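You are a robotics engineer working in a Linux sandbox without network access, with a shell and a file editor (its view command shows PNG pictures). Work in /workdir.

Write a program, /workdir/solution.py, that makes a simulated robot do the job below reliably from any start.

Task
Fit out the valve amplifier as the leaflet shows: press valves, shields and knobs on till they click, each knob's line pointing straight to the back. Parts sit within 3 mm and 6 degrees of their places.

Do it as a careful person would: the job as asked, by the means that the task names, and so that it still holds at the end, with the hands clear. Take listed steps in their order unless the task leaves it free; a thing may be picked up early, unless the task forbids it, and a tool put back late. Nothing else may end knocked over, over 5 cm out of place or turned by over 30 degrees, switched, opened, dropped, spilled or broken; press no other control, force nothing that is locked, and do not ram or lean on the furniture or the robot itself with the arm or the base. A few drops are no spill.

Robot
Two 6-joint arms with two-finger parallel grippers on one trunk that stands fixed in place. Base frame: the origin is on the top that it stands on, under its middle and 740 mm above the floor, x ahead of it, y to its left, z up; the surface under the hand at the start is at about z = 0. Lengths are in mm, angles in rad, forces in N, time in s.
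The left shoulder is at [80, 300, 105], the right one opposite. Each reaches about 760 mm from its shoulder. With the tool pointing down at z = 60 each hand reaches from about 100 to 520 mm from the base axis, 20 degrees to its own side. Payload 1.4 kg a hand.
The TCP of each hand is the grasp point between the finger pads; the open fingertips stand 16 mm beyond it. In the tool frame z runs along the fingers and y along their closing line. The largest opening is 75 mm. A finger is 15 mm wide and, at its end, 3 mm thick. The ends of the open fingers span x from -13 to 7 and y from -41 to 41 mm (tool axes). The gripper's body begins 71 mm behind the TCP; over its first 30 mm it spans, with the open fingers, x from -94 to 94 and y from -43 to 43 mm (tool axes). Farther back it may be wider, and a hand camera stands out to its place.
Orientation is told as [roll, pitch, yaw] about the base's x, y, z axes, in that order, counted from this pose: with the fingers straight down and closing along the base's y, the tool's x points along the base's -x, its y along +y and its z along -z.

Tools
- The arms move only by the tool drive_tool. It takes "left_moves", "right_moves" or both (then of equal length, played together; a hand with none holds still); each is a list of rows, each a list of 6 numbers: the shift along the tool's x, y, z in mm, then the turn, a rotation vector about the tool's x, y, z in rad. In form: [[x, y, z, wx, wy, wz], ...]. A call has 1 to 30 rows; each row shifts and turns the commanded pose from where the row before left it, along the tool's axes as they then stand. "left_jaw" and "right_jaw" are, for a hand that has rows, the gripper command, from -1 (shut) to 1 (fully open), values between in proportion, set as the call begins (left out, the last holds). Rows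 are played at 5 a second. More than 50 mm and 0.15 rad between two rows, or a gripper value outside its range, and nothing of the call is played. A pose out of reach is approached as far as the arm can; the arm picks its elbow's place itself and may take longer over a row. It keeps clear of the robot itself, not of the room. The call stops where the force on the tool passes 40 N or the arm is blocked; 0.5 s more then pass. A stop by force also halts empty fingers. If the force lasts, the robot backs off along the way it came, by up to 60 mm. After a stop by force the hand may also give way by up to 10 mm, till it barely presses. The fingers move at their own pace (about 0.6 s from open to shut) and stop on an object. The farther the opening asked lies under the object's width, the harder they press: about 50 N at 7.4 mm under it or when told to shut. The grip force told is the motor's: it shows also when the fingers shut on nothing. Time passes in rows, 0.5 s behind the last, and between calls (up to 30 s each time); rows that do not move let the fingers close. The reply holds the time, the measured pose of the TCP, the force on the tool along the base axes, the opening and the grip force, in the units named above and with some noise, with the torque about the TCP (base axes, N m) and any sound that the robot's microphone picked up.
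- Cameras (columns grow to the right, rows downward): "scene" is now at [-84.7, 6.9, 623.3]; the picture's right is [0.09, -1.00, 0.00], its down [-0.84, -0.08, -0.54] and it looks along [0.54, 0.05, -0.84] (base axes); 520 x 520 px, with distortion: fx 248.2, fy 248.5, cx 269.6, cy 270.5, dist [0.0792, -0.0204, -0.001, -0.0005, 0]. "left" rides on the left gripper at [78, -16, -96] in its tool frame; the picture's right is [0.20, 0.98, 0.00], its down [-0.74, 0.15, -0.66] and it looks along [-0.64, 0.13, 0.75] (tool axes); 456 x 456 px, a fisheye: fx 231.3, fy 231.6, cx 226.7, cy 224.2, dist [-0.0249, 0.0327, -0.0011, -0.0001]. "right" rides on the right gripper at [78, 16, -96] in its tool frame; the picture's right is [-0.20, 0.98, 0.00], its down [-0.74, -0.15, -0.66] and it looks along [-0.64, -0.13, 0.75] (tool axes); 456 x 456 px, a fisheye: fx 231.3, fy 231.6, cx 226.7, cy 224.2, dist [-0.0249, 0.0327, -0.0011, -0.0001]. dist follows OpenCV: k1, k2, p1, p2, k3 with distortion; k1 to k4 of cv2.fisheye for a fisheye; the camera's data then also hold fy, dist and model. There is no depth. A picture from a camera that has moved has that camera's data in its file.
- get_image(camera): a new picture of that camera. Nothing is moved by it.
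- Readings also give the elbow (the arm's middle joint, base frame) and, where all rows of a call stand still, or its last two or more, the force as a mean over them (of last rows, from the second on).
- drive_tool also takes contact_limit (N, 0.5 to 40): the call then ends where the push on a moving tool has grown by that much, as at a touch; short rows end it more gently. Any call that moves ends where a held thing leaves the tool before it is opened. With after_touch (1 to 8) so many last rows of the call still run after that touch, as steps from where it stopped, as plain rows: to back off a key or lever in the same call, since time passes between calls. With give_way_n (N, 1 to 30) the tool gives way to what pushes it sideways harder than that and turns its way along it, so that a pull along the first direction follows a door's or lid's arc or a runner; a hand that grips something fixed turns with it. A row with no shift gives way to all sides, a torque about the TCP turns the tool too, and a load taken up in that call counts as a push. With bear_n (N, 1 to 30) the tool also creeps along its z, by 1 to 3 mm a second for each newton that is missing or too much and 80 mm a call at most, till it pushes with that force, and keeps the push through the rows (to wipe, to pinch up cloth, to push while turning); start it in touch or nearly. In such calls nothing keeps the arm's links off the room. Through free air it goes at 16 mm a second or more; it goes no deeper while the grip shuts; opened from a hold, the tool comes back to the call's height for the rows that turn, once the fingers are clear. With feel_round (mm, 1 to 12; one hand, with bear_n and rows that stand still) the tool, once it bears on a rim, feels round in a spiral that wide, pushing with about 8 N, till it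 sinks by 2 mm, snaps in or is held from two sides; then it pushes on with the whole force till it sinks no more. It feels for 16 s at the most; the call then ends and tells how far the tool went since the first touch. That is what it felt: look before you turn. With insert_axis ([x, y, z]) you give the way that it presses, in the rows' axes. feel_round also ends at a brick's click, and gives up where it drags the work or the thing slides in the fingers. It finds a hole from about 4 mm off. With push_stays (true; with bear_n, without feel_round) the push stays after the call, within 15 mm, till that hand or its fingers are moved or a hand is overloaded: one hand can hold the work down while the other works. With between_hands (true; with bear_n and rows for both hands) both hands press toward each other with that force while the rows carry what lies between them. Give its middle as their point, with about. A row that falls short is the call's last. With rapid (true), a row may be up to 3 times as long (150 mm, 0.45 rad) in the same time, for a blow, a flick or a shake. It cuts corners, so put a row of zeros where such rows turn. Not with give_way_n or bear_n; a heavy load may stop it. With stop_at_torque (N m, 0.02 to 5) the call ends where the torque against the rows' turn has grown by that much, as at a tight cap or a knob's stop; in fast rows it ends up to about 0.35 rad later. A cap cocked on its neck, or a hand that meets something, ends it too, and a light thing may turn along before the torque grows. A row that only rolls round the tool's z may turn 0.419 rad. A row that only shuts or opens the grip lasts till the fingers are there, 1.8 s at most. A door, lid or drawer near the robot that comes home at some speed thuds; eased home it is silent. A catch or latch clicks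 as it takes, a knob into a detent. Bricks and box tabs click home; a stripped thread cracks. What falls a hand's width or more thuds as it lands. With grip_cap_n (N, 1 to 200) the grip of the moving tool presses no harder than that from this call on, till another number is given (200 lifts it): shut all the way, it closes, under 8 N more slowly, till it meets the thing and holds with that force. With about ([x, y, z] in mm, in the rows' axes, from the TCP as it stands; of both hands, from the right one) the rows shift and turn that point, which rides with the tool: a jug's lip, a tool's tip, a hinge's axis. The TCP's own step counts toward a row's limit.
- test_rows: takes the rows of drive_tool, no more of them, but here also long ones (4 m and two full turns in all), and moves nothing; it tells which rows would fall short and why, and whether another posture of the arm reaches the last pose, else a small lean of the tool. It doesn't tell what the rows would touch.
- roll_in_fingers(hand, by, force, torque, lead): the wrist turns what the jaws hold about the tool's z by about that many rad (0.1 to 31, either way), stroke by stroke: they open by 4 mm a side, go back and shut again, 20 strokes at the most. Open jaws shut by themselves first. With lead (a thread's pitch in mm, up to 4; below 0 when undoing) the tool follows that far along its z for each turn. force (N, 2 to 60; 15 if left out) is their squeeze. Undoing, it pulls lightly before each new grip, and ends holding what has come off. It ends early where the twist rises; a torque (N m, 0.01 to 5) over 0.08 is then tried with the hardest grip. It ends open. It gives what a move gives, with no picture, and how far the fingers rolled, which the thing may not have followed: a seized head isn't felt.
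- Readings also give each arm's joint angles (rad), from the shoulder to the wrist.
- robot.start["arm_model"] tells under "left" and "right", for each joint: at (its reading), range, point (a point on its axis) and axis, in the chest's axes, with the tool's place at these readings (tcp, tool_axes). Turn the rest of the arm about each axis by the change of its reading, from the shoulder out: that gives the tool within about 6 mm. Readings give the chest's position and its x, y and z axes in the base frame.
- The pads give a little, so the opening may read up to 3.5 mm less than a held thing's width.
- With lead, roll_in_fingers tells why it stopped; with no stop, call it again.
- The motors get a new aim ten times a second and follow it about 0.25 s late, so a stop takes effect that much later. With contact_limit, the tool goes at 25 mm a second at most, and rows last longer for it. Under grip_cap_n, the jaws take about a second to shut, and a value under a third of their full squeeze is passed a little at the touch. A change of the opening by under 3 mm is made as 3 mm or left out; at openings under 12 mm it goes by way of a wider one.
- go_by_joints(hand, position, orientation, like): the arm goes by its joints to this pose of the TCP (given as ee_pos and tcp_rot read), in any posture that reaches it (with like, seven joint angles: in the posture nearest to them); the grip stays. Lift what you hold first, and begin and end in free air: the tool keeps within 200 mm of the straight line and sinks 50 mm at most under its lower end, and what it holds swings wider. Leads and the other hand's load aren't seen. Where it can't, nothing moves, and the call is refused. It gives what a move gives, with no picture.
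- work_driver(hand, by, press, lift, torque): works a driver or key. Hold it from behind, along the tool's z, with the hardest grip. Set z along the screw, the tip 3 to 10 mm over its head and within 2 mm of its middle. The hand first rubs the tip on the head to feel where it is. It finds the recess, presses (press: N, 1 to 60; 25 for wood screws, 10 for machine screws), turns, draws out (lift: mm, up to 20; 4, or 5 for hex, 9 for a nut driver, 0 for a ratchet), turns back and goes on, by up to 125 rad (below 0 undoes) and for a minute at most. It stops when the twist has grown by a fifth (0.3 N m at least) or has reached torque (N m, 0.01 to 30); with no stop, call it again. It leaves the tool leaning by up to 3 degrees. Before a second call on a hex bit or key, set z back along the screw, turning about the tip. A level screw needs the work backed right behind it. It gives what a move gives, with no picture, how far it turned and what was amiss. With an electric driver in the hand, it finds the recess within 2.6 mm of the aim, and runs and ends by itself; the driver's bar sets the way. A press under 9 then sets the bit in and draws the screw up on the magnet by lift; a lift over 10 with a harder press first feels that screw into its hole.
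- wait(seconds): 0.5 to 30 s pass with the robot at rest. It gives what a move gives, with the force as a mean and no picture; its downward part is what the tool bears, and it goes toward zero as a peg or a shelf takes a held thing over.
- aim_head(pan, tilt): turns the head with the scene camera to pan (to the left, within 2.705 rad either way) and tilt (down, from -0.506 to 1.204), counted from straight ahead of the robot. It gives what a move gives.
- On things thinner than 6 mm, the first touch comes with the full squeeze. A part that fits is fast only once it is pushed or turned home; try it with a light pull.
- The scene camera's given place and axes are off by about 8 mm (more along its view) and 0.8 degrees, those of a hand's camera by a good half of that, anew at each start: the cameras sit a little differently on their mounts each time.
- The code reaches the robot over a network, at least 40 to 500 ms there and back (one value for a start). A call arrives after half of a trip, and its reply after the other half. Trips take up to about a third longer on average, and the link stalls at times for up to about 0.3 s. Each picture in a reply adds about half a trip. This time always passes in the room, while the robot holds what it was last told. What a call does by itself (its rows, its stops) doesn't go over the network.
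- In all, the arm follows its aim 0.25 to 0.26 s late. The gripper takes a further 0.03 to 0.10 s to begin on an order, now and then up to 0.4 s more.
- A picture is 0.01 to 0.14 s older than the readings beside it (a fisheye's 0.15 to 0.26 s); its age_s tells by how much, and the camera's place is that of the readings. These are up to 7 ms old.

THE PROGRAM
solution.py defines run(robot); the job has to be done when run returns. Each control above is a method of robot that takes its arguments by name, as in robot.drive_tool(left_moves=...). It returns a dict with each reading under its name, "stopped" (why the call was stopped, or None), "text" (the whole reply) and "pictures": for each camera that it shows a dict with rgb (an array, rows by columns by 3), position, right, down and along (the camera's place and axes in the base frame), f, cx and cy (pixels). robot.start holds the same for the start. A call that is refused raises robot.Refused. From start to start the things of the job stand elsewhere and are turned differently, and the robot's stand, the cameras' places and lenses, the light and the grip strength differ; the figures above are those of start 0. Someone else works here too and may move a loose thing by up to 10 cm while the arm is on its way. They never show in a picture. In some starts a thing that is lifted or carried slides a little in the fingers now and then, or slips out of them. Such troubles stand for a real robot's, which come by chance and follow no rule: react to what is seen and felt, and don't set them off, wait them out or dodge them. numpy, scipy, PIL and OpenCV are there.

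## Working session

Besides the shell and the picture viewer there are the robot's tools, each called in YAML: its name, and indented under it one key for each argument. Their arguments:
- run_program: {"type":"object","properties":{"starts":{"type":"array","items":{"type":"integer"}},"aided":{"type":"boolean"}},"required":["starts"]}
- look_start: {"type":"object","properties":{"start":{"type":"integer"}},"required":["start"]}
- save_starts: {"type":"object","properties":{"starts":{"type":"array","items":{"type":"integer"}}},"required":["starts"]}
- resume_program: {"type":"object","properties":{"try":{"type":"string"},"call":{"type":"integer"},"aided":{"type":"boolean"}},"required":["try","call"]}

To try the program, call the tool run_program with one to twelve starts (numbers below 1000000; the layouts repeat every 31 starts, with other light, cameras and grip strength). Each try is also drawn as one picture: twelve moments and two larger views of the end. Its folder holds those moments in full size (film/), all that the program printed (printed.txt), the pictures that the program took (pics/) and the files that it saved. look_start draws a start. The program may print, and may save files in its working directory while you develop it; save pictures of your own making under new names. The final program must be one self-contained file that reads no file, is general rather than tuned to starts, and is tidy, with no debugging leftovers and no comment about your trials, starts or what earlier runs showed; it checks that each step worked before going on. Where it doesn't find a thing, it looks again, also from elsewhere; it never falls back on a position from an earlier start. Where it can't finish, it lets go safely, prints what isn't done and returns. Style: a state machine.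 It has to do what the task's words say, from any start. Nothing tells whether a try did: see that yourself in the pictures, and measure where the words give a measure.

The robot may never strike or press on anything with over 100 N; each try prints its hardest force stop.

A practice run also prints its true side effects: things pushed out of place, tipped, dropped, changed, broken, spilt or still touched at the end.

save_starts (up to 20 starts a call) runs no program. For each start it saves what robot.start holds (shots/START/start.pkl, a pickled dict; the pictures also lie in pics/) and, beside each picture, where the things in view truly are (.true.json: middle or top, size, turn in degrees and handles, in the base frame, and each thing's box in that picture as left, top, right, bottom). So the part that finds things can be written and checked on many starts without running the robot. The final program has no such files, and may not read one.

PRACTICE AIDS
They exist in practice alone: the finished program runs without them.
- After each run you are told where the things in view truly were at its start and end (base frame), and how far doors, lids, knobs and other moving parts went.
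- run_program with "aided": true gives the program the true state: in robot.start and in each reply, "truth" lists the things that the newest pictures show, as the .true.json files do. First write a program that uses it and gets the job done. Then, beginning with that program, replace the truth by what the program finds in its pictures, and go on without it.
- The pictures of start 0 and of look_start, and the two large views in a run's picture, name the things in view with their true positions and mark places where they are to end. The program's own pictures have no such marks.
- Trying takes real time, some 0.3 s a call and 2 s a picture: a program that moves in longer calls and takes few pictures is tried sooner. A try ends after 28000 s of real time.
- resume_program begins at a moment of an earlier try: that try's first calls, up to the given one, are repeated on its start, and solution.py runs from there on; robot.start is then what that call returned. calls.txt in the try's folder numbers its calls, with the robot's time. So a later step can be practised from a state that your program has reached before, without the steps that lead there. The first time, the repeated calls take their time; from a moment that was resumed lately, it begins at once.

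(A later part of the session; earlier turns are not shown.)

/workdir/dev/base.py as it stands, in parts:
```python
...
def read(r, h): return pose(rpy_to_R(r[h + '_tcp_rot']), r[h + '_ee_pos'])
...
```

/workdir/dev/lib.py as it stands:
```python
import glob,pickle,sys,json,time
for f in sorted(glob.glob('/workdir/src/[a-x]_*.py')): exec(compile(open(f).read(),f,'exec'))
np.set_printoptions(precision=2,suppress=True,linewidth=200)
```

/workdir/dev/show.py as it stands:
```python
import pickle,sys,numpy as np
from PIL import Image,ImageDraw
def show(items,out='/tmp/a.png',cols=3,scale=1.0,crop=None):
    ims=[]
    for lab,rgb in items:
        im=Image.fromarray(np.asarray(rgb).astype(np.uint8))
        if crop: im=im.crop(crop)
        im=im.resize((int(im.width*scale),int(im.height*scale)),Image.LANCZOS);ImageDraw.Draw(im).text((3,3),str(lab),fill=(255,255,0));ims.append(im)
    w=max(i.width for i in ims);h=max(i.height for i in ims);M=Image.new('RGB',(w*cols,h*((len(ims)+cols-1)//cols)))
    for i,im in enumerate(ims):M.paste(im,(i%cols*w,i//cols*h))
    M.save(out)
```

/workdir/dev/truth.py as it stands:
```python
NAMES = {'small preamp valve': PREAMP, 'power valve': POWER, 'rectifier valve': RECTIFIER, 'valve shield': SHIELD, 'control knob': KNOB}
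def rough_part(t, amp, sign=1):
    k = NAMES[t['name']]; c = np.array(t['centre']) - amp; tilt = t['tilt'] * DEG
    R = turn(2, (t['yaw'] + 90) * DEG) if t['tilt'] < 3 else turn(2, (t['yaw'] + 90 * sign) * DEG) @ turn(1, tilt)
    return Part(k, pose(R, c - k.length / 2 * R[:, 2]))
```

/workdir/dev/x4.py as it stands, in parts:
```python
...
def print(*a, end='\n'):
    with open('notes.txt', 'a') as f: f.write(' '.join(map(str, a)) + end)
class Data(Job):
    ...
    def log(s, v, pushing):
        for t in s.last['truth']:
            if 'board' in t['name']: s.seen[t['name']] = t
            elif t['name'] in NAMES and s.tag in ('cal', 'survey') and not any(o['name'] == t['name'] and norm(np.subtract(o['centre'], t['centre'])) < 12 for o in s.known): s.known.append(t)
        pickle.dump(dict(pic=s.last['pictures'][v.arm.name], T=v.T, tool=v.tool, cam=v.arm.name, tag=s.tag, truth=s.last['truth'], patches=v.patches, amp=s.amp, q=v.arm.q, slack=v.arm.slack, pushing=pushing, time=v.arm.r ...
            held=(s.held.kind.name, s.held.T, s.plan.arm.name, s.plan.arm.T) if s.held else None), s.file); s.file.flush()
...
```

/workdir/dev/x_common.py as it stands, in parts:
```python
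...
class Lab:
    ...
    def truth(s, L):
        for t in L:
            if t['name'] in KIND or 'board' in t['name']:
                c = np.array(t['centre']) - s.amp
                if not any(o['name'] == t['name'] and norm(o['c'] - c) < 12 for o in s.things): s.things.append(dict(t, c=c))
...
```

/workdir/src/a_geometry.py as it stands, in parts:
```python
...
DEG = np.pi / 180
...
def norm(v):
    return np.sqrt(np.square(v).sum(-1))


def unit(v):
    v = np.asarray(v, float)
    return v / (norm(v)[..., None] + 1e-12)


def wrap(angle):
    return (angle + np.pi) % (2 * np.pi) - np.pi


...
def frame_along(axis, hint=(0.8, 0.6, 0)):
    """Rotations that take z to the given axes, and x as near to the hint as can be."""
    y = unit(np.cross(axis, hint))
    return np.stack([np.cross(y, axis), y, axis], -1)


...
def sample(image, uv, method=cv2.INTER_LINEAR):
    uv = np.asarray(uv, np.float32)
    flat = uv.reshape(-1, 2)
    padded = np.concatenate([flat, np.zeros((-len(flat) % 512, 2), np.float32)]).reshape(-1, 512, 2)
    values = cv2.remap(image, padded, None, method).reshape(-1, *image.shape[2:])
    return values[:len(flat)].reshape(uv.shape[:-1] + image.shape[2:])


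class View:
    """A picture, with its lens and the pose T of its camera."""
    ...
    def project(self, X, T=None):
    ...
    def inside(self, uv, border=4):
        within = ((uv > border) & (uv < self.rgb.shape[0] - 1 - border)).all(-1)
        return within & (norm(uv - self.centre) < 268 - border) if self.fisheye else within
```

run_program:
  starts: [0,1,2,4,8,9,12,17,19,23,26,28]
  aided: true

```text
start 0: the program ran to its end; ended at 1204 s after 689 calls; force stops 0; side effects: none; picture: runs/019_start0/film.png
truly, at the start (base frame, mm): small preamp valve middle [259.0, 407.0, 39.0], turned -89.0 degrees; small preamp valve middle [260.0, 345.0, 39.0], turned -89.0 degrees; small preamp valve middle [262.0, 283.0, 39.0], turned -89.0 degrees; valve shield middle [358.0, -158.0, 23.0], turned 143.0 degrees; valve shield middle [325.0, -257.0, 23.0], turned -138.0 degrees; valve shield middle [325.0, -337.0, 23.0], turned -178.0 degrees; power valve middle [330.0, 346.0, 53.0], turned -89.0 degrees; power valve middle [331.0, 284.0, 53.0], turned -89.0 degrees; rectifier valve middle [329.0, 408.0, 55.0], turned -89.0 degrees; control knob middle [255.0, -176.0, 18.0], turned -90.0 degrees; control knob middle [255.0, -222.0, 18.0], turned -90.0 degrees; control knob middle [181.0, -280.0, 12.0], turned -76.0 degrees; control knob middle [255.0, -314.0, 18.0], turned -90.0 degrees; red patch plug middle [444.0, -365.0, 7.0], turned -90.0 degrees; valve board middle [288.0, 346.0, 11.0], turned -89.0 degrees; red patch plug middle [444.0, -405.0, 7.0], turned -90.0 degrees
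truly, at the end (base frame, mm): small preamp valve middle [285.0, -5.0, 84.0], turned 100.0 degrees; small preamp valve middle [285.0, 50.0, 84.0], turned -20.0 degrees; small preamp valve middle [285.0, 105.0, 84.0], turned 80.0 degrees; valve shield middle [355.0, -156.0, 23.0], turned 141.0 degrees; valve shield middle [323.0, -259.0, 23.0], turned -132.0 degrees; valve shield middle [321.0, -337.0, 23.0], turned 177.0 degrees; power valve middle [341.0, -5.0, 98.0], turned -80.0 degrees; power valve middle [341.0, 50.0, 98.0], turned -180.0 degrees; rectifier valve middle [342.0, 105.0, 100.0], turned 121.0 degrees; control knob middle [225.0, 155.0, 66.0], turned -90.0 degrees; control knob middle [225.0, 85.0, 66.0], turned -90.0 degrees; control knob middle [181.0, -280.0, 12.0], turned -76.0 degrees; control knob middle [225.0, 15.0, 66.0], turned -91.0 degrees; blue patch lead middle [329.0, -455.0, 3.0]; red patch lead middle [329.0, -385.0, 3.0]; valve board middle [287.0, 345.0, 11.0], turned -89.0 degrees

start 1: the program ran to its end; ended at 1359 s after 813 calls; force stops 0; side effects: none; picture: runs/019_start1/film.png
truly, at the start (base frame, mm): small preamp valve middle [176.0, 492.0, 10.0], turned -69.0 degrees; small preamp valve middle [194.0, 372.0, 16.0], turned 179.0 degrees; small preamp valve middle [257.0, 283.0, 39.0], turned -90.0 degrees; valve shield middle [308.0, -168.0, 23.0], turned 128.0 degrees; valve shield middle [327.0, -245.0, 40.0], turned -90.0 degrees; valve shield middle [424.0, -330.0, 14.0], turned 140.0 degrees; power valve middle [327.0, 345.0, 53.0], turned -90.0 degrees; power valve middle [327.0, 283.0, 53.0], turned -90.0 degrees; rectifier valve middle [327.0, 407.0, 55.0], turned -90.0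 degrees; control knob middle [249.0, -208.0, 18.0], turned 77.0 degrees; control knob middle [168.0, -281.0, 9.0], turned 158.0 degrees; control knob middle [244.0, -272.0, 18.0], turned -94.0 degrees; control knob middle [255.0, -314.0, 18.0], turned -90.0 degrees; red patch plug middle [444.0, -365.0, 7.0], turned -90.0 degrees; valve board middle [285.0, 345.0, 11.0], turned -90.0 degrees; red patch plug middle [444.0, -405.0, 7.0], turned -90.0 degrees
truly, at the end (base frame, mm): small preamp valve middle [194.0, 372.0, 16.0], turned 179.0 degrees; valve shield middle [305.0, -170.0, 23.0], turned -155.0 degrees; valve shield middle [285.0, -5.0, 87.0], turned 9.0 degrees; valve shield middle [424.0, -330.0, 14.0], turned 140.0 degrees; power valve middle [341.0, -4.0, 102.0], turned -120.0 degrees; power valve middle [341.0, 50.0, 98.0], turned -178.0 degrees; rectifier valve middle [341.0, 105.0, 100.0], turned 171.0 degrees; control knob middle [225.0, 155.0, 66.0], turned -89.0 degrees; control knob middle [225.0, 85.0, 66.0], turned -90.0 degrees; control knob middle [225.0, 15.0, 66.0], turned -90.0 degrees; control knob middle [225.0, -55.0, 66.0], turned -92.0 degrees; blue patch lead middle [329.0, -455.0, 3.0]; red patch lead middle [329.0, -385.0, 3.0]; valve board middle [285.0, 345.0, 11.0], turned -90.0 degrees; blue patch plug middle [444.0, -475.0, 7.0], turned -90.0 degrees; blue patch plug middle [444.0, -435.0, 7.0], turned -90.0 degrees

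start 2: the program ran to its end; ended at 105 s after 51 calls; force stops 0; side effects: none; picture: runs/019_start2/film.png
truly, at the start (base frame, mm): small preamp valve middle [173.0, 257.0, 19.0], turned 44.0 degrees; small preamp valve middle [211.0, 194.0, 39.0], turned -90.0 degrees; small preamp valve middle [211.0, 132.0, 39.0], turned -90.0 degrees; valve shield middle [294.0, -288.0, 14.0], turned 84.0 degrees; valve shield middle [317.0, -406.0, 23.0], turned 108.0 degrees; valve shield middle [286.0, -467.0, 23.0], turned -126.0 degrees; power valve middle [281.0, 193.0, 53.0], turned -90.0 degrees; power valve middle [281.0, 131.0, 53.0], turned -90.0 degrees; rectifier valve middle [281.0, 255.0, 55.0], turned -90.0 degrees; control knob middle [206.0, -463.0, 18.0], turned 5.0 degrees; control knob middle [264.0, -362.0, 18.0], turned -152.0 degrees; control knob middle [206.0, -417.0, 18.0], turned -93.0 degrees; control knob middle [119.0, -450.0, 9.0], turned -162.0 degrees; valve board middle [239.0, 193.0, 11.0], turned -90.0 degrees; knob board middle [237.0, -395.0, 5.0], turned -93.0 degrees; amplifier leaflet middle [545.0, -100.0, 133.0], turned -90.0 degrees
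truly, at the end (base frame, mm): small preamp valve middle [173.0, 257.0, 19.0], turned 44.0 degrees; small preamp valve middle [211.0, 194.0, 39.0], turned -90.0 degrees; small preamp valve middle [211.0, 132.0, 39.0], turned -90.0 degrees; valve shield middle [294.0, -288.0, 14.0], turned 84.0 degrees; valve shield middle [317.0, -406.0, 23.0], turned 108.0 degrees; valve shield middle [286.0, -467.0, 23.0], turned -126.0 degrees; power valve middle [281.0, 193.0, 53.0], turned -90.0 degrees; power valve middle [281.0, 131.0, 53.0], turned -90.0 degrees; rectifier valve middle [281.0, 255.0, 55.0], turned -90.0 degrees; control knob middle [206.0, -463.0, 18.0], turned 5.0 degrees; control knob middle [264.0, -362.0, 18.0], turned -152.0 degrees; control knob middle [206.0, -417.0, 18.0], turned -93.0 degrees; control knob middle [119.0, -450.0, 9.0], turned -162.0 degrees; valve amplifier chassis middle [235.0, -100.0, 56.0], turned -90.0 degrees; knob board middle [237.0, -395.0, 5.0], turned -93.0 degrees; red patch lead middle [279.0, -535.0, 3.0]

start 4: the program ran to its end; ended at 1930 s after 1289 calls; force stops 0; side effects: none; picture: runs/019_start4/film.png
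truly, at the start (base frame, mm): small preamp valve middle [250.0, 304.0, 39.0], turned -91.0 degrees; small preamp valve middle [248.0, 242.0, 39.0], turned -91.0 degrees; small preamp valve middle [210.0, 329.0, 19.0], turned 40.0 degrees; valve shield middle [312.0, -273.0, 23.0], turned -171.0 degrees; valve shield middle [440.0, -351.0, 14.0], turned -170.0 degrees; valve shield middle [327.0, -407.0, 40.0], turned -90.0 degrees; power valve middle [318.0, 241.0, 53.0], turned -91.0 degrees; power valve middle [316.0, 179.0, 53.0], turned -91.0 degrees; rectifier valve middle [319.0, 303.0, 55.0], turned -91.0 degrees; control knob middle [255.0, -276.0, 18.0], turned -90.0 degrees; control knob middle [255.0, -322.0, 18.0], turned -90.0 degrees; control knob middle [309.0, -321.0, 18.0], turned -101.0 degrees; control knob middle [197.0, -399.0, 15.0], turned 61.0 degrees; knob board middle [285.0, -345.0, 5.0], turned -90.0 degrees; valve board middle [276.0, 242.0, 11.0], turned -91.0 degrees; red patch plug middle [444.0, -465.0, 7.0], turned -90.0 degrees
truly, at the end (base frame, mm): small preamp valve middle [285.0, -105.0, 84.0], turned -150.0 degrees; small preamp valve middle [210.0, 329.0, 19.0], turned 39.0 degrees; valve shield middle [312.0, -273.0, 23.0], turned -82.0 degrees; valve shield middle [440.0, -351.0, 14.0], turned -170.0 degrees; valve shield middle [285.0, -50.0, 88.0], turned -73.0 degrees; power valve middle [341.0, -105.0, 98.0], turned 139.0 degrees; power valve middle [341.0, -50.0, 98.0], turned 169.0 degrees; rectifier valve middle [341.0, 5.0, 100.0], turned 121.0 degrees; control knob middle [225.0, 55.0, 66.0], turned -84.0 degrees; control knob middle [225.0, -15.0, 66.0], turned -89.0 degrees; control knob middle [225.0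, -85.0, 66.0], turned -91.0 degrees; control knob middle [197.0, -399.0, 15.0], turned 62.0 degrees; red patch lead middle [329.0, -485.0, 3.0]; blue patch lead middle [329.0, -555.0, 3.0]; knob board middle [285.0, -345.0, 5.0], turned -90.0 degrees; red patch plug middle [444.0, -505.0, 7.0], turned -90.0 degrees

start 8: the program ran to its end; ended at 1102 s after 637 calls; force stops 0; side effects: none; picture: runs/019_start8/film.png
truly, at the start (base frame, mm): small preamp valve middle [157.0, 316.0, 10.0], turned 32.0 degrees; small preamp valve middle [257.0, 245.0, 39.0], turned -90.0 degrees; small preamp valve middle [190.0, 292.0, 15.0], turned 131.0 degrees; valve shield middle [317.0, -262.0, 23.0], turned 158.0 degrees; valve shield middle [277.0, -432.0, 23.0], turned 50.0 degrees; valve shield middle [377.0, -318.0, 21.0], turned -2.0 degrees; power valve middle [327.0, 245.0, 53.0], turned -90.0 degrees; power valve middle [327.0, 183.0, 53.0], turned -90.0 degrees; rectifier valve middle [327.0, 307.0, 55.0], turned -90.0 degrees; control knob middle [255.0, -276.0, 18.0], turned -90.0 degrees; control knob middle [308.0, -334.0, 18.0], turned 117.0 degrees; control knob middle [212.0, -382.0, 18.0], turned -109.0 degrees; valve board middle [285.0, 245.0, 11.0], turned -90.0 degrees; knob board middle [285.0, -345.0, 5.0], turned -90.0 degrees; red patch plug middle [444.0, -465.0, 7.0], turned -90.0 degrees; red patch lead middle [329.0, -485.0, 3.0]
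truly, at the end (base frame, mm): small preamp valve middle [157.0, 316.0, 10.0], turned 32.0 degrees; small preamp valve middle [285.0, -105.0, 84.0], turned 170.0 degrees; small preamp valve middle [189.0, 292.0, 15.0], turned 130.0 degrees; valve shield middle [314.0, -264.0, 23.0], turned -132.0 degrees; valve shield middle [279.0, -429.0, 23.0], turned 50.0 degrees; valve shield middle [377.0, -322.0, 20.0], turned -51.0 degrees; power valve middle [328.0, 244.0, 53.0], turned -90.0 degrees; power valve middle [341.0, -50.0, 98.0], turned -170.0 degrees; rectifier valve middle [341.0, 5.0, 100.0], turned -130.0 degrees; control knob middle [225.0, 55.0, 66.0], turned -90.0 degrees; control knob middle [225.0, -15.0, 66.0], turned -90.0 degrees; control knob middle [225.0, -85.0, 66.0], turned -90.0 degrees; control knob middle [225.0, -155.0, 66.0], turned -90.0 degrees; red patch lead middle [329.0, -485.0, 3.0]; blue patch lead middle [329.0, -555.0, 3.0]; knob board middle [285.0, -345.0, 5.0], turned -90.0 degrees

start 9: the program ran to its end; ended at 211 s after 100 calls; force stops 0; side effects: none; picture: runs/019_start9/film.png
truly, at the start (base frame, mm): small preamp valve middle [143.0, 251.0, 16.0], turned -140.0 degrees; small preamp valve middle [207.0, 195.0, 39.0], turned -90.0 degrees; small preamp valve middle [207.0, 133.0, 39.0], turned -90.0 degrees; valve shield middle [260.0, -319.0, 23.0], turned -30.0 degrees; valve shield middle [323.0, -402.0, 21.0], turned 1.0 degrees; valve shield middle [287.0, -471.0, 23.0], turned 32.0 degrees; power valve middle [277.0, 195.0, 53.0], turned -90.0 degrees; power valve middle [277.0, 133.0, 53.0], turned -90.0 degrees; rectifier valve middle [277.0, 257.0, 55.0], turned -90.0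 degrees; control knob middle [199.0, -329.0, 18.0], turned -88.0 degrees; control knob middle [221.0, -460.0, 18.0], turned -62.0 degrees; control knob middle [90.0, -468.0, 9.0], turned -135.0 degrees; valve board middle [235.0, 195.0, 11.0], turned -90.0 degrees; knob board middle [232.0, -396.0, 5.0], turned -88.0 degrees; amplifier leaflet middle [545.0, -100.0, 133.0], turned -90.0 degrees; red patch plug middle [394.0, -515.0, 7.0], turned -90.0 degrees
truly, at the end (base frame, mm): small preamp valve middle [143.0, 251.0, 16.0], turned -140.0 degrees; small preamp valve middle [207.0, 195.0, 39.0], turned -90.0 degrees; small preamp valve middle [207.0, 133.0, 39.0], turned -90.0 degrees; valve shield middle [260.0, -319.0, 23.0], turned -30.0 degrees; valve shield middle [323.0, -402.0, 21.0], turned 1.0 degrees; valve shield middle [287.0, -471.0, 23.0], turned 32.0 degrees; power valve middle [277.0, 195.0, 53.0], turned -90.0 degrees; power valve middle [277.0, 133.0, 53.0], turned -90.0 degrees; rectifier valve middle [277.0, 257.0, 55.0], turned -90.0 degrees; control knob middle [199.0, -329.0, 18.0], turned -88.0 degrees; control knob middle [221.0, -460.0, 18.0], turned -62.0 degrees; control knob middle [143.0, -417.0, 14.0], turned 10.0 degrees; control knob middle [90.0, -468.0, 9.0], turned -135.0 degrees; valve board middle [235.0, 195.0, 11.0], turned -90.0 degrees; red patch lead middle [279.0, -535.0, 3.0]; knob board middle [232.0, -396.0, 5.0], turned -88.0 degrees

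start 12: the program ran to its end; ended at 1536 s after 812 calls; force stops 0; side effects: none; picture: runs/019_start12/film.png
truly, at the start (base frame, mm): small preamp valve middle [257.0, 407.0, 39.0], turned -90.0 degrees; small preamp valve middle [150.0, 324.0, 10.0], turned -129.0 degrees; small preamp valve middle [257.0, 283.0, 39.0], turned -90.0 degrees; valve shield middle [357.0, -152.0, 23.0], turned 52.0 degrees; valve shield middle [327.0, -245.0, 40.0], turned -90.0 degrees; valve shield middle [327.0, -307.0, 40.0], turned -90.0 degrees; power valve middle [327.0, 345.0, 53.0], turned -90.0 degrees; power valve middle [327.0, 283.0, 53.0], turned -90.0 degrees; rectifier valve middle [327.0, 407.0, 55.0], turned -90.0 degrees; control knob middle [255.0, -176.0, 18.0], turned -90.0 degrees; control knob middle [166.0, -283.0, 9.0], turned 35.0 degrees; control knob middle [222.0, -272.0, 18.0], turned -170.0 degrees; control knob middle [274.0, -267.0, 18.0], turned 70.0 degrees; red patch plug middle [444.0, -365.0, 7.0], turned -90.0 degrees; valve board middle [285.0, 345.0, 11.0], turned -90.0 degrees; red patch plug middle [444.0, -405.0, 7.0], turned -90.0 degrees
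truly, at the end (base frame, mm): small preamp valve middle [150.0, 324.0, 10.0], turned -129.0 degrees; valve shield middle [357.0, -152.0, 23.0], turned 52.0 degrees; valve shield middle [285.0, 50.0, 87.0], turned -80.0 degrees; valve shield middle [285.0, -5.0, 87.0], turned -108.0 degrees; power valve middle [343.0, -4.0, 99.0], turned -170.0 degrees; power valve middle [341.0, 50.0, 98.0], turned 180.0 degrees; rectifier valve middle [341.0, 105.0, 100.0], turned 179.0 degrees; control knob middle [225.0, 155.0, 66.0], turned -90.0 degrees; control knob middle [225.0, 85.0, 66.0], turned -90.0 degrees; control knob middle [225.0, 15.0, 66.0], turned -89.0 degrees; control knob middle [225.0, -55.0, 66.0], turned -91.0 degrees; blue patch lead middle [329.0, -455.0, 3.0]; red patch lead middle [329.0, -385.0, 3.0]; valve board middle [285.0, 345.0, 11.0], turned -90.0 degrees; blue patch plug middle [444.0, -475.0, 7.0], turned -90.0 degrees; blue patch plug middle [444.0, -435.0, 7.0], turned -90.0 degrees

start 17: the program ran to its end; ended at 1529 s after 704 calls; force stops 1, the hardest at 40 N; side effects: none; picture: runs/019_start17/film.png
truly, at the start (base frame, mm): small preamp valve middle [163.0, 331.0, 10.0], turned 14.0 degrees; small preamp valve middle [156.0, 221.0, 10.0], turned 48.0 degrees; small preamp valve middle [251.0, 186.0, 39.0], turned -92.0 degrees; valve shield middle [312.0, -263.0, 23.0], turned 13.0 degrees; valve shield middle [327.0, -345.0, 40.0], turned -90.0 degrees; valve shield middle [246.0, -268.0, 23.0], turned -44.0 degrees; power valve middle [323.0, 245.0, 53.0], turned -92.0 degrees; power valve middle [321.0, 183.0, 53.0], turned -92.0 degrees; rectifier valve middle [325.0, 307.0, 55.0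], turned -92.0 degrees; control knob middle [262.0, -322.0, 18.0], turned 166.0 degrees; control knob middle [255.0, -368.0, 18.0], turned -90.0 degrees; control knob middle [255.0, -414.0, 18.0], turned -90.0 degrees; valve board middle [281.0, 247.0, 11.0], turned -92.0 degrees; knob board middle [285.0, -345.0, 5.0], turned -90.0 degrees; red patch plug middle [444.0, -465.0, 7.0], turned -90.0 degrees; red patch lead middle [329.0, -485.0, 3.0]
truly, at the end (base frame, mm): small preamp valve middle [163.0, 331.0, 10.0], turned 14.0 degrees; small preamp valve middle [156.0, 221.0, 10.0], turned 48.0 degrees; valve shield middle [313.0, -261.0, 23.0], turned 13.0 degrees; valve shield middle [285.0, -108.0, 93.0], turned 82.0 degrees; valve shield middle [247.0, -267.0, 23.0], turned -44.0 degrees; power valve middle [341.0, -105.0, 98.0], turned 150.0 degrees; power valve middle [341.0, -50.0, 98.0], turned 160.0 degrees; rectifier valve middle [341.0, 5.0, 100.0], turned -110.0 degrees; control knob middle [226.0, 55.0, 66.0], turned -83.0 degrees; control knob middle [131.0, -369.0, 9.0], turned -25.0 degrees; control knob middle [261.0, -368.0, 18.0], turned -82.0 degrees; control knob middle [261.0, -417.0, 18.0], turned -91.0 degrees; knob board middle [286.0, -343.0, 5.0], turned -90.0 degrees; red patch lead middle [329.0, -485.0, 3.0]; blue patch lead middle [329.0, -555.0, 3.0]; valve amplifier chassis middle [285.0, -50.0, 56.0], turned -90.0 degrees

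start 19: the program ran to its end; ended at 1232 s after 760 calls; force stops 0; side effects: va shield is still touched; picture: runs/019_start19/film.png
truly, at the start (base frame, mm): small preamp valve middle [257.0, 307.0, 39.0], turned -90.0 degrees; small preamp valve middle [257.0, 245.0, 39.0], turned -90.0 degrees; small preamp valve middle [257.0, 183.0, 39.0], turned -90.0 degrees; valve shield middle [227.0, -455.0, 14.0], turned -87.0 degrees; valve shield middle [327.0, -345.0, 40.0], turned -90.0 degrees; valve shield middle [358.0, -431.0, 23.0], turned 21.0 degrees; power valve middle [327.0, 245.0, 53.0], turned -90.0 degrees; power valve middle [327.0, 183.0, 53.0], turned -90.0 degrees; rectifier valve middle [327.0, 307.0, 55.0], turned -90.0 degrees; control knob middle [255.0, -276.0, 18.0], turned -90.0 degrees; control knob middle [255.0, -322.0, 18.0], turned -90.0 degrees; control knob middle [271.0, -395.0, 18.0], turned 23.0 degrees; valve board middle [285.0, 245.0, 11.0], turned -90.0 degrees; knob board middle [285.0, -345.0, 5.0], turned -90.0 degrees; red patch plug middle [444.0, -465.0, 7.0], turned -90.0 degrees; red patch lead middle [329.0, -485.0, 3.0]
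truly, at the end (base frame, mm): small preamp valve middle [285.0, -105.0, 84.0], turned -40.0 degrees; small preamp valve middle [285.0, -50.0, 84.0], turned 29.0 degrees; small preamp valve middle [320.0, 24.0, 73.0], turned -69.0 degrees; valve shield middle [227.0, -455.0, 14.0], turned -87.0 degrees; valve shield middle [267.0, 28.0, 288.0], turned -128.0 degrees; power valve middle [341.0, -105.0, 98.0], turned -60.0 degrees; power valve middle [341.0, -50.0, 98.0], turned 10.0 degrees; rectifier valve middle [341.0, 5.0, 100.0], turned 150.0 degrees; control knob middle [255.0, -276.0, 18.0], turned -90.0 degrees; control knob middle [255.0, -322.0, 18.0], turned -90.0 degrees; control knob middle [168.0, -375.0, 9.0], turned 157.0 degrees; control knob middle [271.0, -395.0, 18.0], turned 23.0 degrees; valve board middle [285.0, 245.0, 11.0], turned -90.0 degrees; valve amplifier chassis middle [285.0, -50.0, 56.0], turned -90.0 degrees; amplifier leaflet middle [591.0, -52.0, 133.0], turned -90.0 degrees

start 23: the program ran to its end; ended at 1421 s after 782 calls; force stops 0; side effects: none; picture: runs/019_start23/film.png
truly, at the start (base frame, mm): small preamp valve middle [257.0, 307.0, 39.0], turned -90.0 degrees; small preamp valve middle [148.0, 200.0, 10.0], turned -137.0 degrees; small preamp valve middle [257.0, 183.0, 39.0], turned -90.0 degrees; valve shield middle [327.0, -301.0, 23.0], turned -67.0 degrees; valve shield middle [203.0, -457.0, 14.0], turned -116.0 degrees; valve shield middle [293.0, -426.0, 23.0], turned 62.0 degrees; power valve middle [327.0, 245.0, 53.0], turned -90.0 degrees; power valve middle [327.0, 183.0, 53.0], turned -90.0 degrees; rectifier valve middle [327.0, 307.0, 55.0], turned -90.0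 degrees; control knob middle [255.0, -276.0, 18.0], turned -90.0 degrees; control knob middle [255.0, -322.0, 18.0], turned -90.0 degrees; control knob middle [266.0, -373.0, 18.0], turned 22.0 degrees; control knob middle [211.0, -381.0, 18.0], turned 99.0 degrees; valve board middle [285.0, 245.0, 11.0], turned -90.0 degrees; knob board middle [285.0, -345.0, 5.0], turned -90.0 degrees; red patch plug middle [444.0, -465.0, 7.0], turned -90.0 degrees
truly, at the end (base frame, mm): small preamp valve middle [267.0, -64.0, 64.0], turned -137.0 degrees; small preamp valve middle [148.0, 200.0, 10.0], turned -137.0 degrees; small preamp valve middle [295.0, 133.0, 10.0], turned -91.0 degrees; valve shield middle [327.0, -300.0, 23.0], turned -66.0 degrees; valve shield middle [203.0, -457.0, 14.0], turned -116.0 degrees; valve shield middle [293.0, -426.0, 23.0], turned 62.0 degrees; power valve middle [341.0, -105.0, 98.0], turned 140.0 degrees; power valve middle [342.0, -47.0, 104.0], turned 170.0 degrees; rectifier valve middle [341.0, 6.0, 100.0], turned -20.0 degrees; control knob middle [225.0, 55.0, 66.0], turned -90.0 degrees; control knob middle [225.0, -15.0, 66.0], turned -90.0 degrees; control knob middle [225.0, -85.0, 66.0], turned -91.0 degrees; control knob middle [225.0, -155.0, 66.0], turned -89.0 degrees; red patch lead middle [329.0, -485.0, 3.0]; blue patch lead middle [329.0, -555.0, 3.0]; knob board middle [285.0, -345.0, 5.0], turned -90.0 degrees

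start 26: the program ran to its end; ended at 1266 s after 736 calls; force stops 0; side effects: none; picture: runs/019_start26/film.png
truly, at the start (base frame, mm): small preamp valve middle [130.0, 284.0, 10.0], turned 153.0 degrees; small preamp valve middle [207.0, 195.0, 39.0], turned -90.0 degrees; small preamp valve middle [207.0, 133.0, 39.0], turned -90.0 degrees; valve shield middle [252.0, -306.0, 23.0], turned 5.0 degrees; valve shield middle [431.0, -337.0, 14.0], turned -3.0 degrees; valve shield middle [251.0, -476.0, 23.0], turned 18.0 degrees; power valve middle [277.0, 195.0, 53.0], turned -90.0 degrees; power valve middle [277.0, 133.0, 53.0], turned -90.0 degrees; rectifier valve middle [277.0, 257.0, 55.0], turned -90.0 degrees; control knob middle [205.0, -326.0, 18.0], turned -90.0 degrees; control knob middle [166.0, -472.0, 18.0], turned -161.0 degrees; control knob middle [218.0, -381.0, 18.0], turned -20.0 degrees; control knob middle [118.0, -468.0, 9.0], turned -10.0 degrees; amplifier leaflet middle [542.0, -185.0, 133.0], turned -90.0 degrees; valve board middle [235.0, 195.0, 11.0], turned -90.0 degrees; knob board middle [235.0, -395.0, 5.0], turned -90.0 degrees
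truly, at the end (base frame, mm): small preamp valve middle [130.0, 284.0, 10.0], turned 153.0 degrees; small preamp valve middle [235.0, -155.0, 84.0], turned -160.0 degrees; small preamp valve middle [235.0, -100.0, 84.0], turned -89.0 degrees; valve shield middle [259.0, -314.0, 23.0], turned -84.0 degrees; valve shield middle [431.0, -337.0, 14.0], turned -3.0 degrees; valve shield middle [252.0, -479.0, 23.0], turned -73.0 degrees; power valve middle [291.0, -155.0, 98.0], turned -170.0 degrees; power valve middle [291.0, -100.0, 98.0], turned -170.0 degrees; rectifier valve middle [291.0, -45.0, 100.0], turned 90.0 degrees; control knob middle [175.0, 5.0, 66.0], turned -91.0 degrees; control knob middle [175.0, -65.0, 66.0], turned -89.0 degrees; control knob middle [175.0, -135.0, 66.0], turned -90.0 degrees; control knob middle [175.0, -205.0, 66.0], turned -90.0 degrees; red patch lead middle [279.0, -535.0, 3.0]; knob board middle [235.0, -395.0, 5.0], turned -90.0 degrees; blue patch lead middle [279.0, -605.0, 3.0]

start 28: the program ran to its end; ended at 1608 s after 894 calls; force stops 1, the hardest at 40 N; side effects: none; picture: runs/019_start28/film.png
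truly, at the start (base frame, mm): small preamp valve middle [250.0, 403.0, 39.0], turned -91.0 degrees; small preamp valve middle [248.0, 341.0, 39.0], turned -91.0 degrees; small preamp valve middle [247.0, 279.0, 39.0], turned -91.0 degrees; valve shield middle [327.0, -183.0, 40.0], turned -90.0 degrees; valve shield middle [350.0, -252.0, 23.0], turned -34.0 degrees; valve shield middle [450.0, -304.0, 14.0], turned -171.0 degrees; power valve middle [318.0, 339.0, 53.0], turned -91.0 degrees; power valve middle [317.0, 277.0, 53.0], turned -91.0 degrees; rectifier valve middle [320.0, 401.0, 55.0], turned -91.0 degrees; control knob middle [255.0, -176.0, 18.0], turned -90.0 degrees; control knob middle [255.0, -222.0, 18.0], turned -90.0 degrees; control knob middle [195.0, -325.0, 14.0], turned -92.0 degrees; control knob middle [255.0, -314.0, 18.0], turned -90.0 degrees; red patch plug middle [444.0, -365.0, 7.0], turned -90.0 degrees; red patch plug middle [444.0, -405.0, 7.0], turned -90.0 degrees; red patch lead middle [329.0, -385.0, 3.0]
truly, at the end (base frame, mm): small preamp valve middle [285.0, -5.0, 84.0], turned -69.0 degrees; small preamp valve middle [285.0, 50.0, 84.0], turned -139.0 degrees; valve shield middle [285.0, 105.0, 87.0], turned -60.0 degrees; valve shield middle [350.0, -252.0, 23.0], turned -32.0 degrees; valve shield middle [450.0, -304.0, 14.0], turned -171.0 degrees; power valve middle [341.0, -5.0, 98.0], turned 140.0 degrees; power valve middle [341.0, 50.0, 98.0], turned 160.0 degrees; rectifier valve middle [341.0, 105.0, 100.0], turned 59.0 degrees; control knob middle [225.0, 155.0, 66.0], turned -90.0 degrees; control knob middle [225.0, 85.0, 66.0], turned -90.0 degrees; control knob middle [195.0, -325.0, 14.0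], turned -92.0 degrees; control knob middle [225.0, 15.0, 66.0], turned -90.0 degrees; blue patch lead middle [329.0, -455.0, 3.0]; valve board middle [276.0, 340.0, 11.0], turned -91.0 degrees; red patch lead middle [329.0, -385.0, 3.0]; blue patch plug middle [444.0, -475.0, 7.0], turned -90.0 degrees
```

```bash
cd /workdir && for s in 0 1 2 4 8 9 12 17 19 23 26 28; do echo "== $s"; python3 - <<E
import re
t=open('runs/019_start$s/notes.txt').read()
t=re.sub(r'\n+  ->',' ->',t);t=re.sub(r'\n+SETBACK',' SETBACK',t)
for l in t.split('\n'):
    if l.strip() and ('SETBACK' in l or 'slid' in l or l.count(' foot')>2 or 'SNAP' not in l): print(re.sub(r' +',' ',l).replace('[ ','[')[:420])
E
done; python3 - <<'E'
import json
o=set()
for i in range(31):
    for t in json.load(open(f'/workdir/shots/{i}/pics/000_scene.true.json'))['things']:
        if 'leaflet' in t['name']: o.add((i,*map(int,t['centre'][:2]),int(t['yaw'])))
print(sorted(o))
E
```

```text
== 0
knob right phi 23 foot [2.2 -0. 23.5] q [1.1 -0.2 0.5] foot [0.1 -0.1 -1. ] foot [0.1 -0.1 -4. ] SNAP 14.5 w 20.1 -> [0. 0. 0.] 0 -90.0
knob right phi 52 foot [9.3 -0. 20.4] q [0. -0.2 0.1] foot [0.1 -0. -4. ] SETBACK press the right arm was stopped: out of reach 18.0
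the right arm was stopped: stopped in row 6 (right hand): the arm was blocked; the commanded pose is now the measured one -> [0. 0. 0.] 1 -91.0 SETBACK choose the right arm was stopped: stopped in row 11 (right hand): the held thing left the tool; the commanded pose is now the measured one 18.0 -> [0. 0. 0.] 0 -91.0
== 1
power valve left phi 60 foot [45.5 -0. 39. ] q [-0. 0.3 -0.2] foot [0.5 0.1 -6. ] SETBACK press the left arm was stopped: stopped in row 5 (left hand): the arm was blocked; the commanded pose is now the measured one 16.5 -> [0. 1. 4.] 1 -120.0
preamp valve left phi 45 foot [16.8 -0. 19.8] q [0.2 -0.1 0.1] SETBACK pick the left arm was stopped: out of reach 20.0 -> [-29. 288. -45.] 0 -90.0
knob right phi 23 foot [2.9 0. 25.3] q [1.2 0.3 -0.9] foot [-0.1 1. 0. ] foot [-0.1 -0.1 -6. ] SNAP 18.0 w 19.6 -> [0. 0. 0.] 0 -89.0
knob right phi 45 foot [8. 0. 22.] q [0.3 -0.1 0.1] {slid [-0.1 -5. 0.4] [4. -3. -0.] 1 0 0 19.6 33} foot [-0.1 -0.2 -6. ] SNAP 18.0 w 19.6 -> [0. 0. 0.] 0 -92.0
== 2
 SETBACK calibrate the right arm was stopped: out of reach 0
== 4
shield right phi 30 foot [19. -0. 38.1] q [0.9 -0.4 0.8] SETBACK retry the shield does not find its way in 32.0 -> [0. 0. 1.] 0 -73.0
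knob right phi 30 foot [3.7 0. 22.7] q [1.2 -0.5 1.3] SETBACK pick the right arm was stopped: out of reach 32.0 -> [30. -331. -48.] 0 -90.0
knob right phi 38 foot [6.4 0. 23.3] q [0.5 0. -0. ] {slid [-4.1 0.3 1.9] [2. 4. 1.] 2 0 0 20.1 29} foot [-0.1 -0.2 -8. ] SNAP 14.5 w 20.1 -> [0. 0. 0.] 0 -84.0
== 8
power valve left phi 23 foot [15.4 -0. 44.3] q [1.3 -0.2 0.5] SETBACK carry there is no clear way for the left arm 20.0 -> [-14. 288. -45.] 0 -90.0
knob right phi -30 foot [-10.7 0. 24.4] q [1. 0.5 1.7] foot [-0.4 4.3 0. ] foot [-1.2 5.2 0. ] foot [-0.3 0. -5. ] SNAP 14.5 w 19.7 -> [0. 0. 0.] 0 -90.0
== 9
 SETBACK survey the left arm was stopped: out of reach 0
== 12
knob right phi -15 foot [-6.5 -0. 24. ] q [1.1 -0.2 -1.8] foot [0.1 -0.1 -4. ] SNAP 18.0 w 20.0 -> [0. 0. 0.] 0 -90.0 SETBACK choose there is no clear way for the left arm 18.0
the right arm was stopped: out of reach -> [0. 0. 0.] 0 -90.0
== 17
power valve left phi 23 foot [18.4 -0. 51.7] q [1.1 -0.3 1. ] foot [-1.1 0.4 -6. ] SETBACK press the left arm was stopped: stopped in row 3 (left hand): the force on the tool passed its limit at 40 N (the readings are from after the stop); the commanded pose is now the measured one 23.5 -> [0. 0. 0.] 1 160.0
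preamp valve left phi 60 foot [28.2 -0. 29. ] q [0.8 1. -1.3] {slid [-5.7 1.5 -0.3] [2.8 1.6 4.9] 1 1 0 19.6 105} foot [-0.7 1. -3.5] SNAP 16.5 w 19.6 -> [0. 0. 0.] 1 -89.0
shield right phi -7 foot [-7.2 -0. 42.7] q [1.1 -0.1 -1.9] SETBACK press the right arm was stopped: out of reach 21.5
the right arm was stopped: out of reach -> [-2. -3. 7.] 3 76.0
knob right phi 7 foot [-1.2 0. 24.4] q [1.2 -0.1 0.7] MOVED [-23. -272. 18.] {'name': 'control knob', 'centre': [288.0, -302.0, 18.0], 'size': [27.0, 27.0, 18.0], 'yaw': 179.0, 'tilt': 0, 'foot_top_z': [9.0, 27.0]} SETBACK pick moved 21.5 -> [63. -357. -48.] 0 179.0
knob right phi 7 foot [-1. 0. 26.4] q [1.2 0.1 -0.9] {slid [-4.4 0.2 0.7] [3.8 2.3 -0.1] 1 0 6 19.4 37} {slid [-6.9 4.9 -0.6] [-7.6 3.4 -1.4] 16 20 0 19.4 75} {slid [6.7 -6. 1.2] [6.1 -1.2 -6.6] 38 35 10 19.4 100} foot [-0.2 1. 0. ] foot [-0.2 -1. 0. ] foot [0.9 -0. -3. ] SNAP 14.5 w 19.4 -> [1. 0. 0.] 0 -83.0
knob right phi 30 foot [3.7 -0. 22.7] q [0.5 0. -0. ] SETBACK pick the fingers closed to 0 mm on the knob 14.5 -> [1. 70. 0.] 0 -83.0
knob right phi 23 foot [2.2 -0. 23.5] q [0.7 -0.1 0.4] SETBACK pick the fingers closed to 0 mm on the knob 14.5
== 19
shield right phi -23 foot [-15.2 0. 35.6] q [1.1 -0.3 -1.8] {slid [1.5 -0.8 -8.7] [-1.8 0.5 8.6] 16 4 17 26.4 110} {slid [0.7 -0.1 0.5] [0.9 -0.1 -0.1] 9 5 15 26.4 126} {slid [-0. 0.2 0.4] [0.1 -0.2 -0.4] 5 1 15 26.4 141} {slid [5.5 -0.3 -2.2] [4. -0.8 4.3] 16 4 14 26.4 233} {slid [0.5 -0.1 -0. ] [0.5 0. 0.2] 21 3 17 26.4 249} {slid [-0.4 0.3 -0.5] [-0.6 -0.2 0.3] 21 3 15 26.4 264} {slid [0.1 1.1 0.8] [0.1 -1.2 -0.8]
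 File "solution.py", line 1253, in run
 try: state = state()
 ~~~~~^^
 File "solution.py", line 1154, in retry
 arm.sink(self.held.ends[0], self.plan.seat.ends[0, 2] + kind.entry + 7)
 ~~~~~~~~^^^^^^^^^^^^^^^^^^^^^^^^^^^^^^^^^^^^^^^^^^^^^^^^^^^^^^^^^^^^^^^
 File "solution.py", line 783, in sink
 self.step_to(self.command + step, int(abs(height - apply(self.T, point)[2]) / 2.5) + 1)
 ~~~~~~~~~~~~^^^^^^^^^^^^^^^^^^^^^^^^^^^^^^^^^^^^^^^^^^^^^^^^^^^^^^^^^^^^^^^^^^^^^^^^^^^
 File "solution.py", line 761, in step_to
 stopped = self.play(self.within_row_limits(list(np.linspace(self.command, command, rows + 1)[1:])), still=2)
 File "solution.py", line 674, in play
 reply = self.robot.drive_tool(**options)
 ~~~~~~~~~~~~^^
Refused: the rows must be a list of 1 to 30 entries
== 23
power valve left phi 23 foot [15.4 -0. 50.3] q [1.2 -0.3 0.9] foot [0.2 0.1 -6. ] SETBACK press the left arm was stopped: out of reach 16.5 -> [-5. 5. 6.] 10 171.0
preamp valve left phi -30 foot [-21. -0. 31.2] q [1. 0.5 1.9] SETBACK pick the left arm was stopped: out of reach 16.5
the left arm was stopped: out of reach -> [-28. 288. -45.] 0 -90.0
preamp valve left phi 38 foot [14. -0. 22.2] q [0.6 0.4 -0.5] foot [-0.3 0.7 -3.5] SETBACK press the left arm was stopped: stopped in row 4 (left hand): the arm was blocked (hand on something outside); the commanded pose is now the measured one 34.0 -> [-30. 25. -18.] 96 -127.0
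preamp valve left phi 38 foot [18.9 -0. 28.6] q [0.9 0.6 -1.1] MOVED [-28. 233. 39.] {'name': 'small preamp valve', 'centre': [295.0, 133.0, 10.0], 'size': [21.0, 21.0, 58.0], 'yaw': -91.0, 'tilt': 91, 'foot_top_z': [-5.0, 25.0]} SETBACK pick moved 34.0 -> [-30. -30. -18.] 96 -127.0
knob right phi 30 foot [3.7 -0. 22.7] q [0.8 0.4 -0.7] foot [-0.1 -1.1 0. ] foot [-0.2 -1.1 0. ] foot [-0.2 -0.1 -6. ] SNAP 21.5 w 19.9 -> [0. 0. 0.] 0 -89.0
== 26
knob right phi 38 foot [6.4 -0. 23.3] q [0.5 -0.3 0.4] SETBACK pick there is no clear way for the right arm 16.5 -> [30. -331. -48.] 0 -90.0
knob right phi -7 foot [-4.8 0. 24.4] q [1.2 -0.1 -0.8] foot [-0.1 1.9 0. ] foot [-0.1 1.9 0. ] foot [1. 0.9 0. ] foot [-0.1 -0.3 -8. ] SNAP 18.0 w 19.8 -> [0. 0. 0.] 0 -89.0
knob right phi 7 foot [-1.5 0. 22.4] q [1.2 0.1 -1.1] foot [-0.2 -1.2 0. ] foot [-0.3 -0.3 -7. ] SNAP 21.5 w 19.8 -> [0. 0. 0.] 0 -90.0
== 28
power valve left phi 30 foot [25. 0. 48.5] q [0.7 -0.2 0.4] foot [0. 0.5 -6. ] SETBACK press the left arm was stopped: stopped in row 2 (left hand): the force on the tool passed its limit at 40 N (the readings are from after the stop); the commanded pose is now the measured one 23.5 -> [0. 0. 0.] 0 140.0
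knob right phi 23 foot [2.9 -0. 25.3] q [1. -0.2 0.6] foot [-0.1 -1. 0. ] foot [0.8 0. -1. ] foot [1.8 -1. 0. ] foot [-0.2 -0.1 -5. ] SNAP 18.0 w 19.9 -> [0. 0. 0.] 0 -90.0
[(2, 545, -100, -90), (9, 545, -100, -90), (26, 542, -185, -90)]
```

```bash
cd /workdir && mkdir -p data && cat > dev/pack.py <<'E'
# packs run logs: pictures as jpeg
import pickle,sys,os,cv2,numpy as np
for d in sys.argv[1:]:
    out='data/'+os.path.basename(d.rstrip('/'))+'.pkl';L=[]
    if not os.path.exists(d+'/log.pkl'): continue
    with open(d+'/log.pkl','rb') as f:
        while True:
            try: e=pickle.load(f)
            except Exception: break
            if 'jpg' not in e:
                e['jpg']=cv2.imencode('.jpg',np.asarray(e['pic']['rgb']),[cv2.IMWRITE_JPEG_QUALITY,97,cv2.IMWRITE_JPEG_SAMPLING_FACTOR,cv2.IMWRITE_JPEG_SAMPLING_FACTOR_444])[1].tobytes()
                e['pic']={k:v for k,v in e['pic'].items() if k!='rgb'}
            L.append(e)
    pickle.dump(L,open(out,'wb'));os.remove(d+'/log.pkl');print(out,len(L),end='; ')
E
python3 dev/pack.py runs/018_* runs/019_*; cat >> dev/truth.py <<'E'
def view_of(e): return View(dict(e['pic'], rgb=cv2.imdecode(np.frombuffer(e['jpg'], np.uint8), 1)), e['T'])
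def axis_of(az, tilt): return np.stack([np.cos(az) * np.sin(tilt), np.sin(az) * np.sin(tilt), np.cos(tilt) + 0 * az], -1)
E
cat > dev/lab0.py <<'E'
exec(open('dev/lib.py').read()); exec(open('dev/truth.py').read())
sys.path.insert(0,'dev')
from show import show
import os
items=[];table={}
for f in sorted(glob.glob('data/01[89]*.pkl')):
    L=[e for e in pickle.load(open(f,'rb')) if e['tag'] in('survey','inspect')];groups=[]
    for e in L:
        v=view_of(e)
        for t in e['truth']:
            if t['name'] in NAMES and t['tilt']>60:
                c=np.array(t['centre'])-e['amp']
                g=next((g for g in groups if g['name']==t['name'] and norm(g['c']-c)<10),None)
                if g is None: g=dict(name=t['name'],c=c,obs=[],t=t);groups.append(g)
                if norm(c-v.eye)<290 and v.inside(v.project(c),25): g['obs'].append((v,c,t))
    for g in groups:
        k=NAMES[g['name']];az=np.arange(0,360,2)*DEG;A=axis_of(az,g['t']['tilt']*DEG);S=np.zeros(len(az))
        if len(g['obs'])<2: continue
        for v,c,t in g['obs']:
            im=np.log(cv2.GaussianBlur(v.rgb.astype('f'),(0,0),.8)+10);n=unit(np.cross(A,c-v.eye))
            P=c+A[:,None,None]*np.linspace(-.36,.36,16)[:,None,None]*k.length+n[:,None,None]*np.arange(-k.radius-2,k.radius+2.1,1)[:,None]
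            I=sample(im,v.project(P));d=np.diff(I,axis=2);S+=np.sqrt(np.square(d.mean(1)).sum(-1)).sum(1)-.5*np.sqrt(d.var(1).sum(-1)).sum(1)
        i=S.argmax();a=A[i];row=[];sc=[]
        for s in(-1,1):
            v,c,t=max(g['obs'],key=lambda o:unit(o[0].eye-o[1])@a*s-norm(o[0].eye-o[1])/600)
            F=frame_along(unit(c-v.eye),a);u,w=np.meshgrid(np.arange(-45,45,1.),np.arange(-22,22,1.));row.append(sample(v.rgb,v.project(c+u[...,None]*F[:,0]+w[...,None]*F[:,1])))
        im=(255*(np.vstack(row)/255)**.75).astype(np.uint8);n=len(items);items.append((f"{n} t{g['t']['tilt']} {int(wrap(2*(az[i]-g['t']['yaw']*DEG-np.pi/2))/2/DEG)}",im));table[n]=(os.path.basename(f),g['name'],g['c'],az[i],g['t']['tilt'])
pickle.dump(table,open('data/lying0.tab','wb'));show(items,'/tmp/a.png',cols=10,scale=1.6)
E
python3 dev/lab0.py
```

```text
data/018_start10.pkl 321; data/018_start13.pkl 270; data/019_start0.pkl 195; data/019_start1.pkl 209; data/019_start12.pkl 202; data/019_start17.pkl 173; data/019_start19.pkl 183; data/019_start2.pkl 13; data/019_start23.pkl 205; data/019_start26.pkl 199; data/019_start28.pkl 236; data/019_start4.pkl 305; data/019_start8.pkl 177; data/019_start9.pkl 26; 
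```

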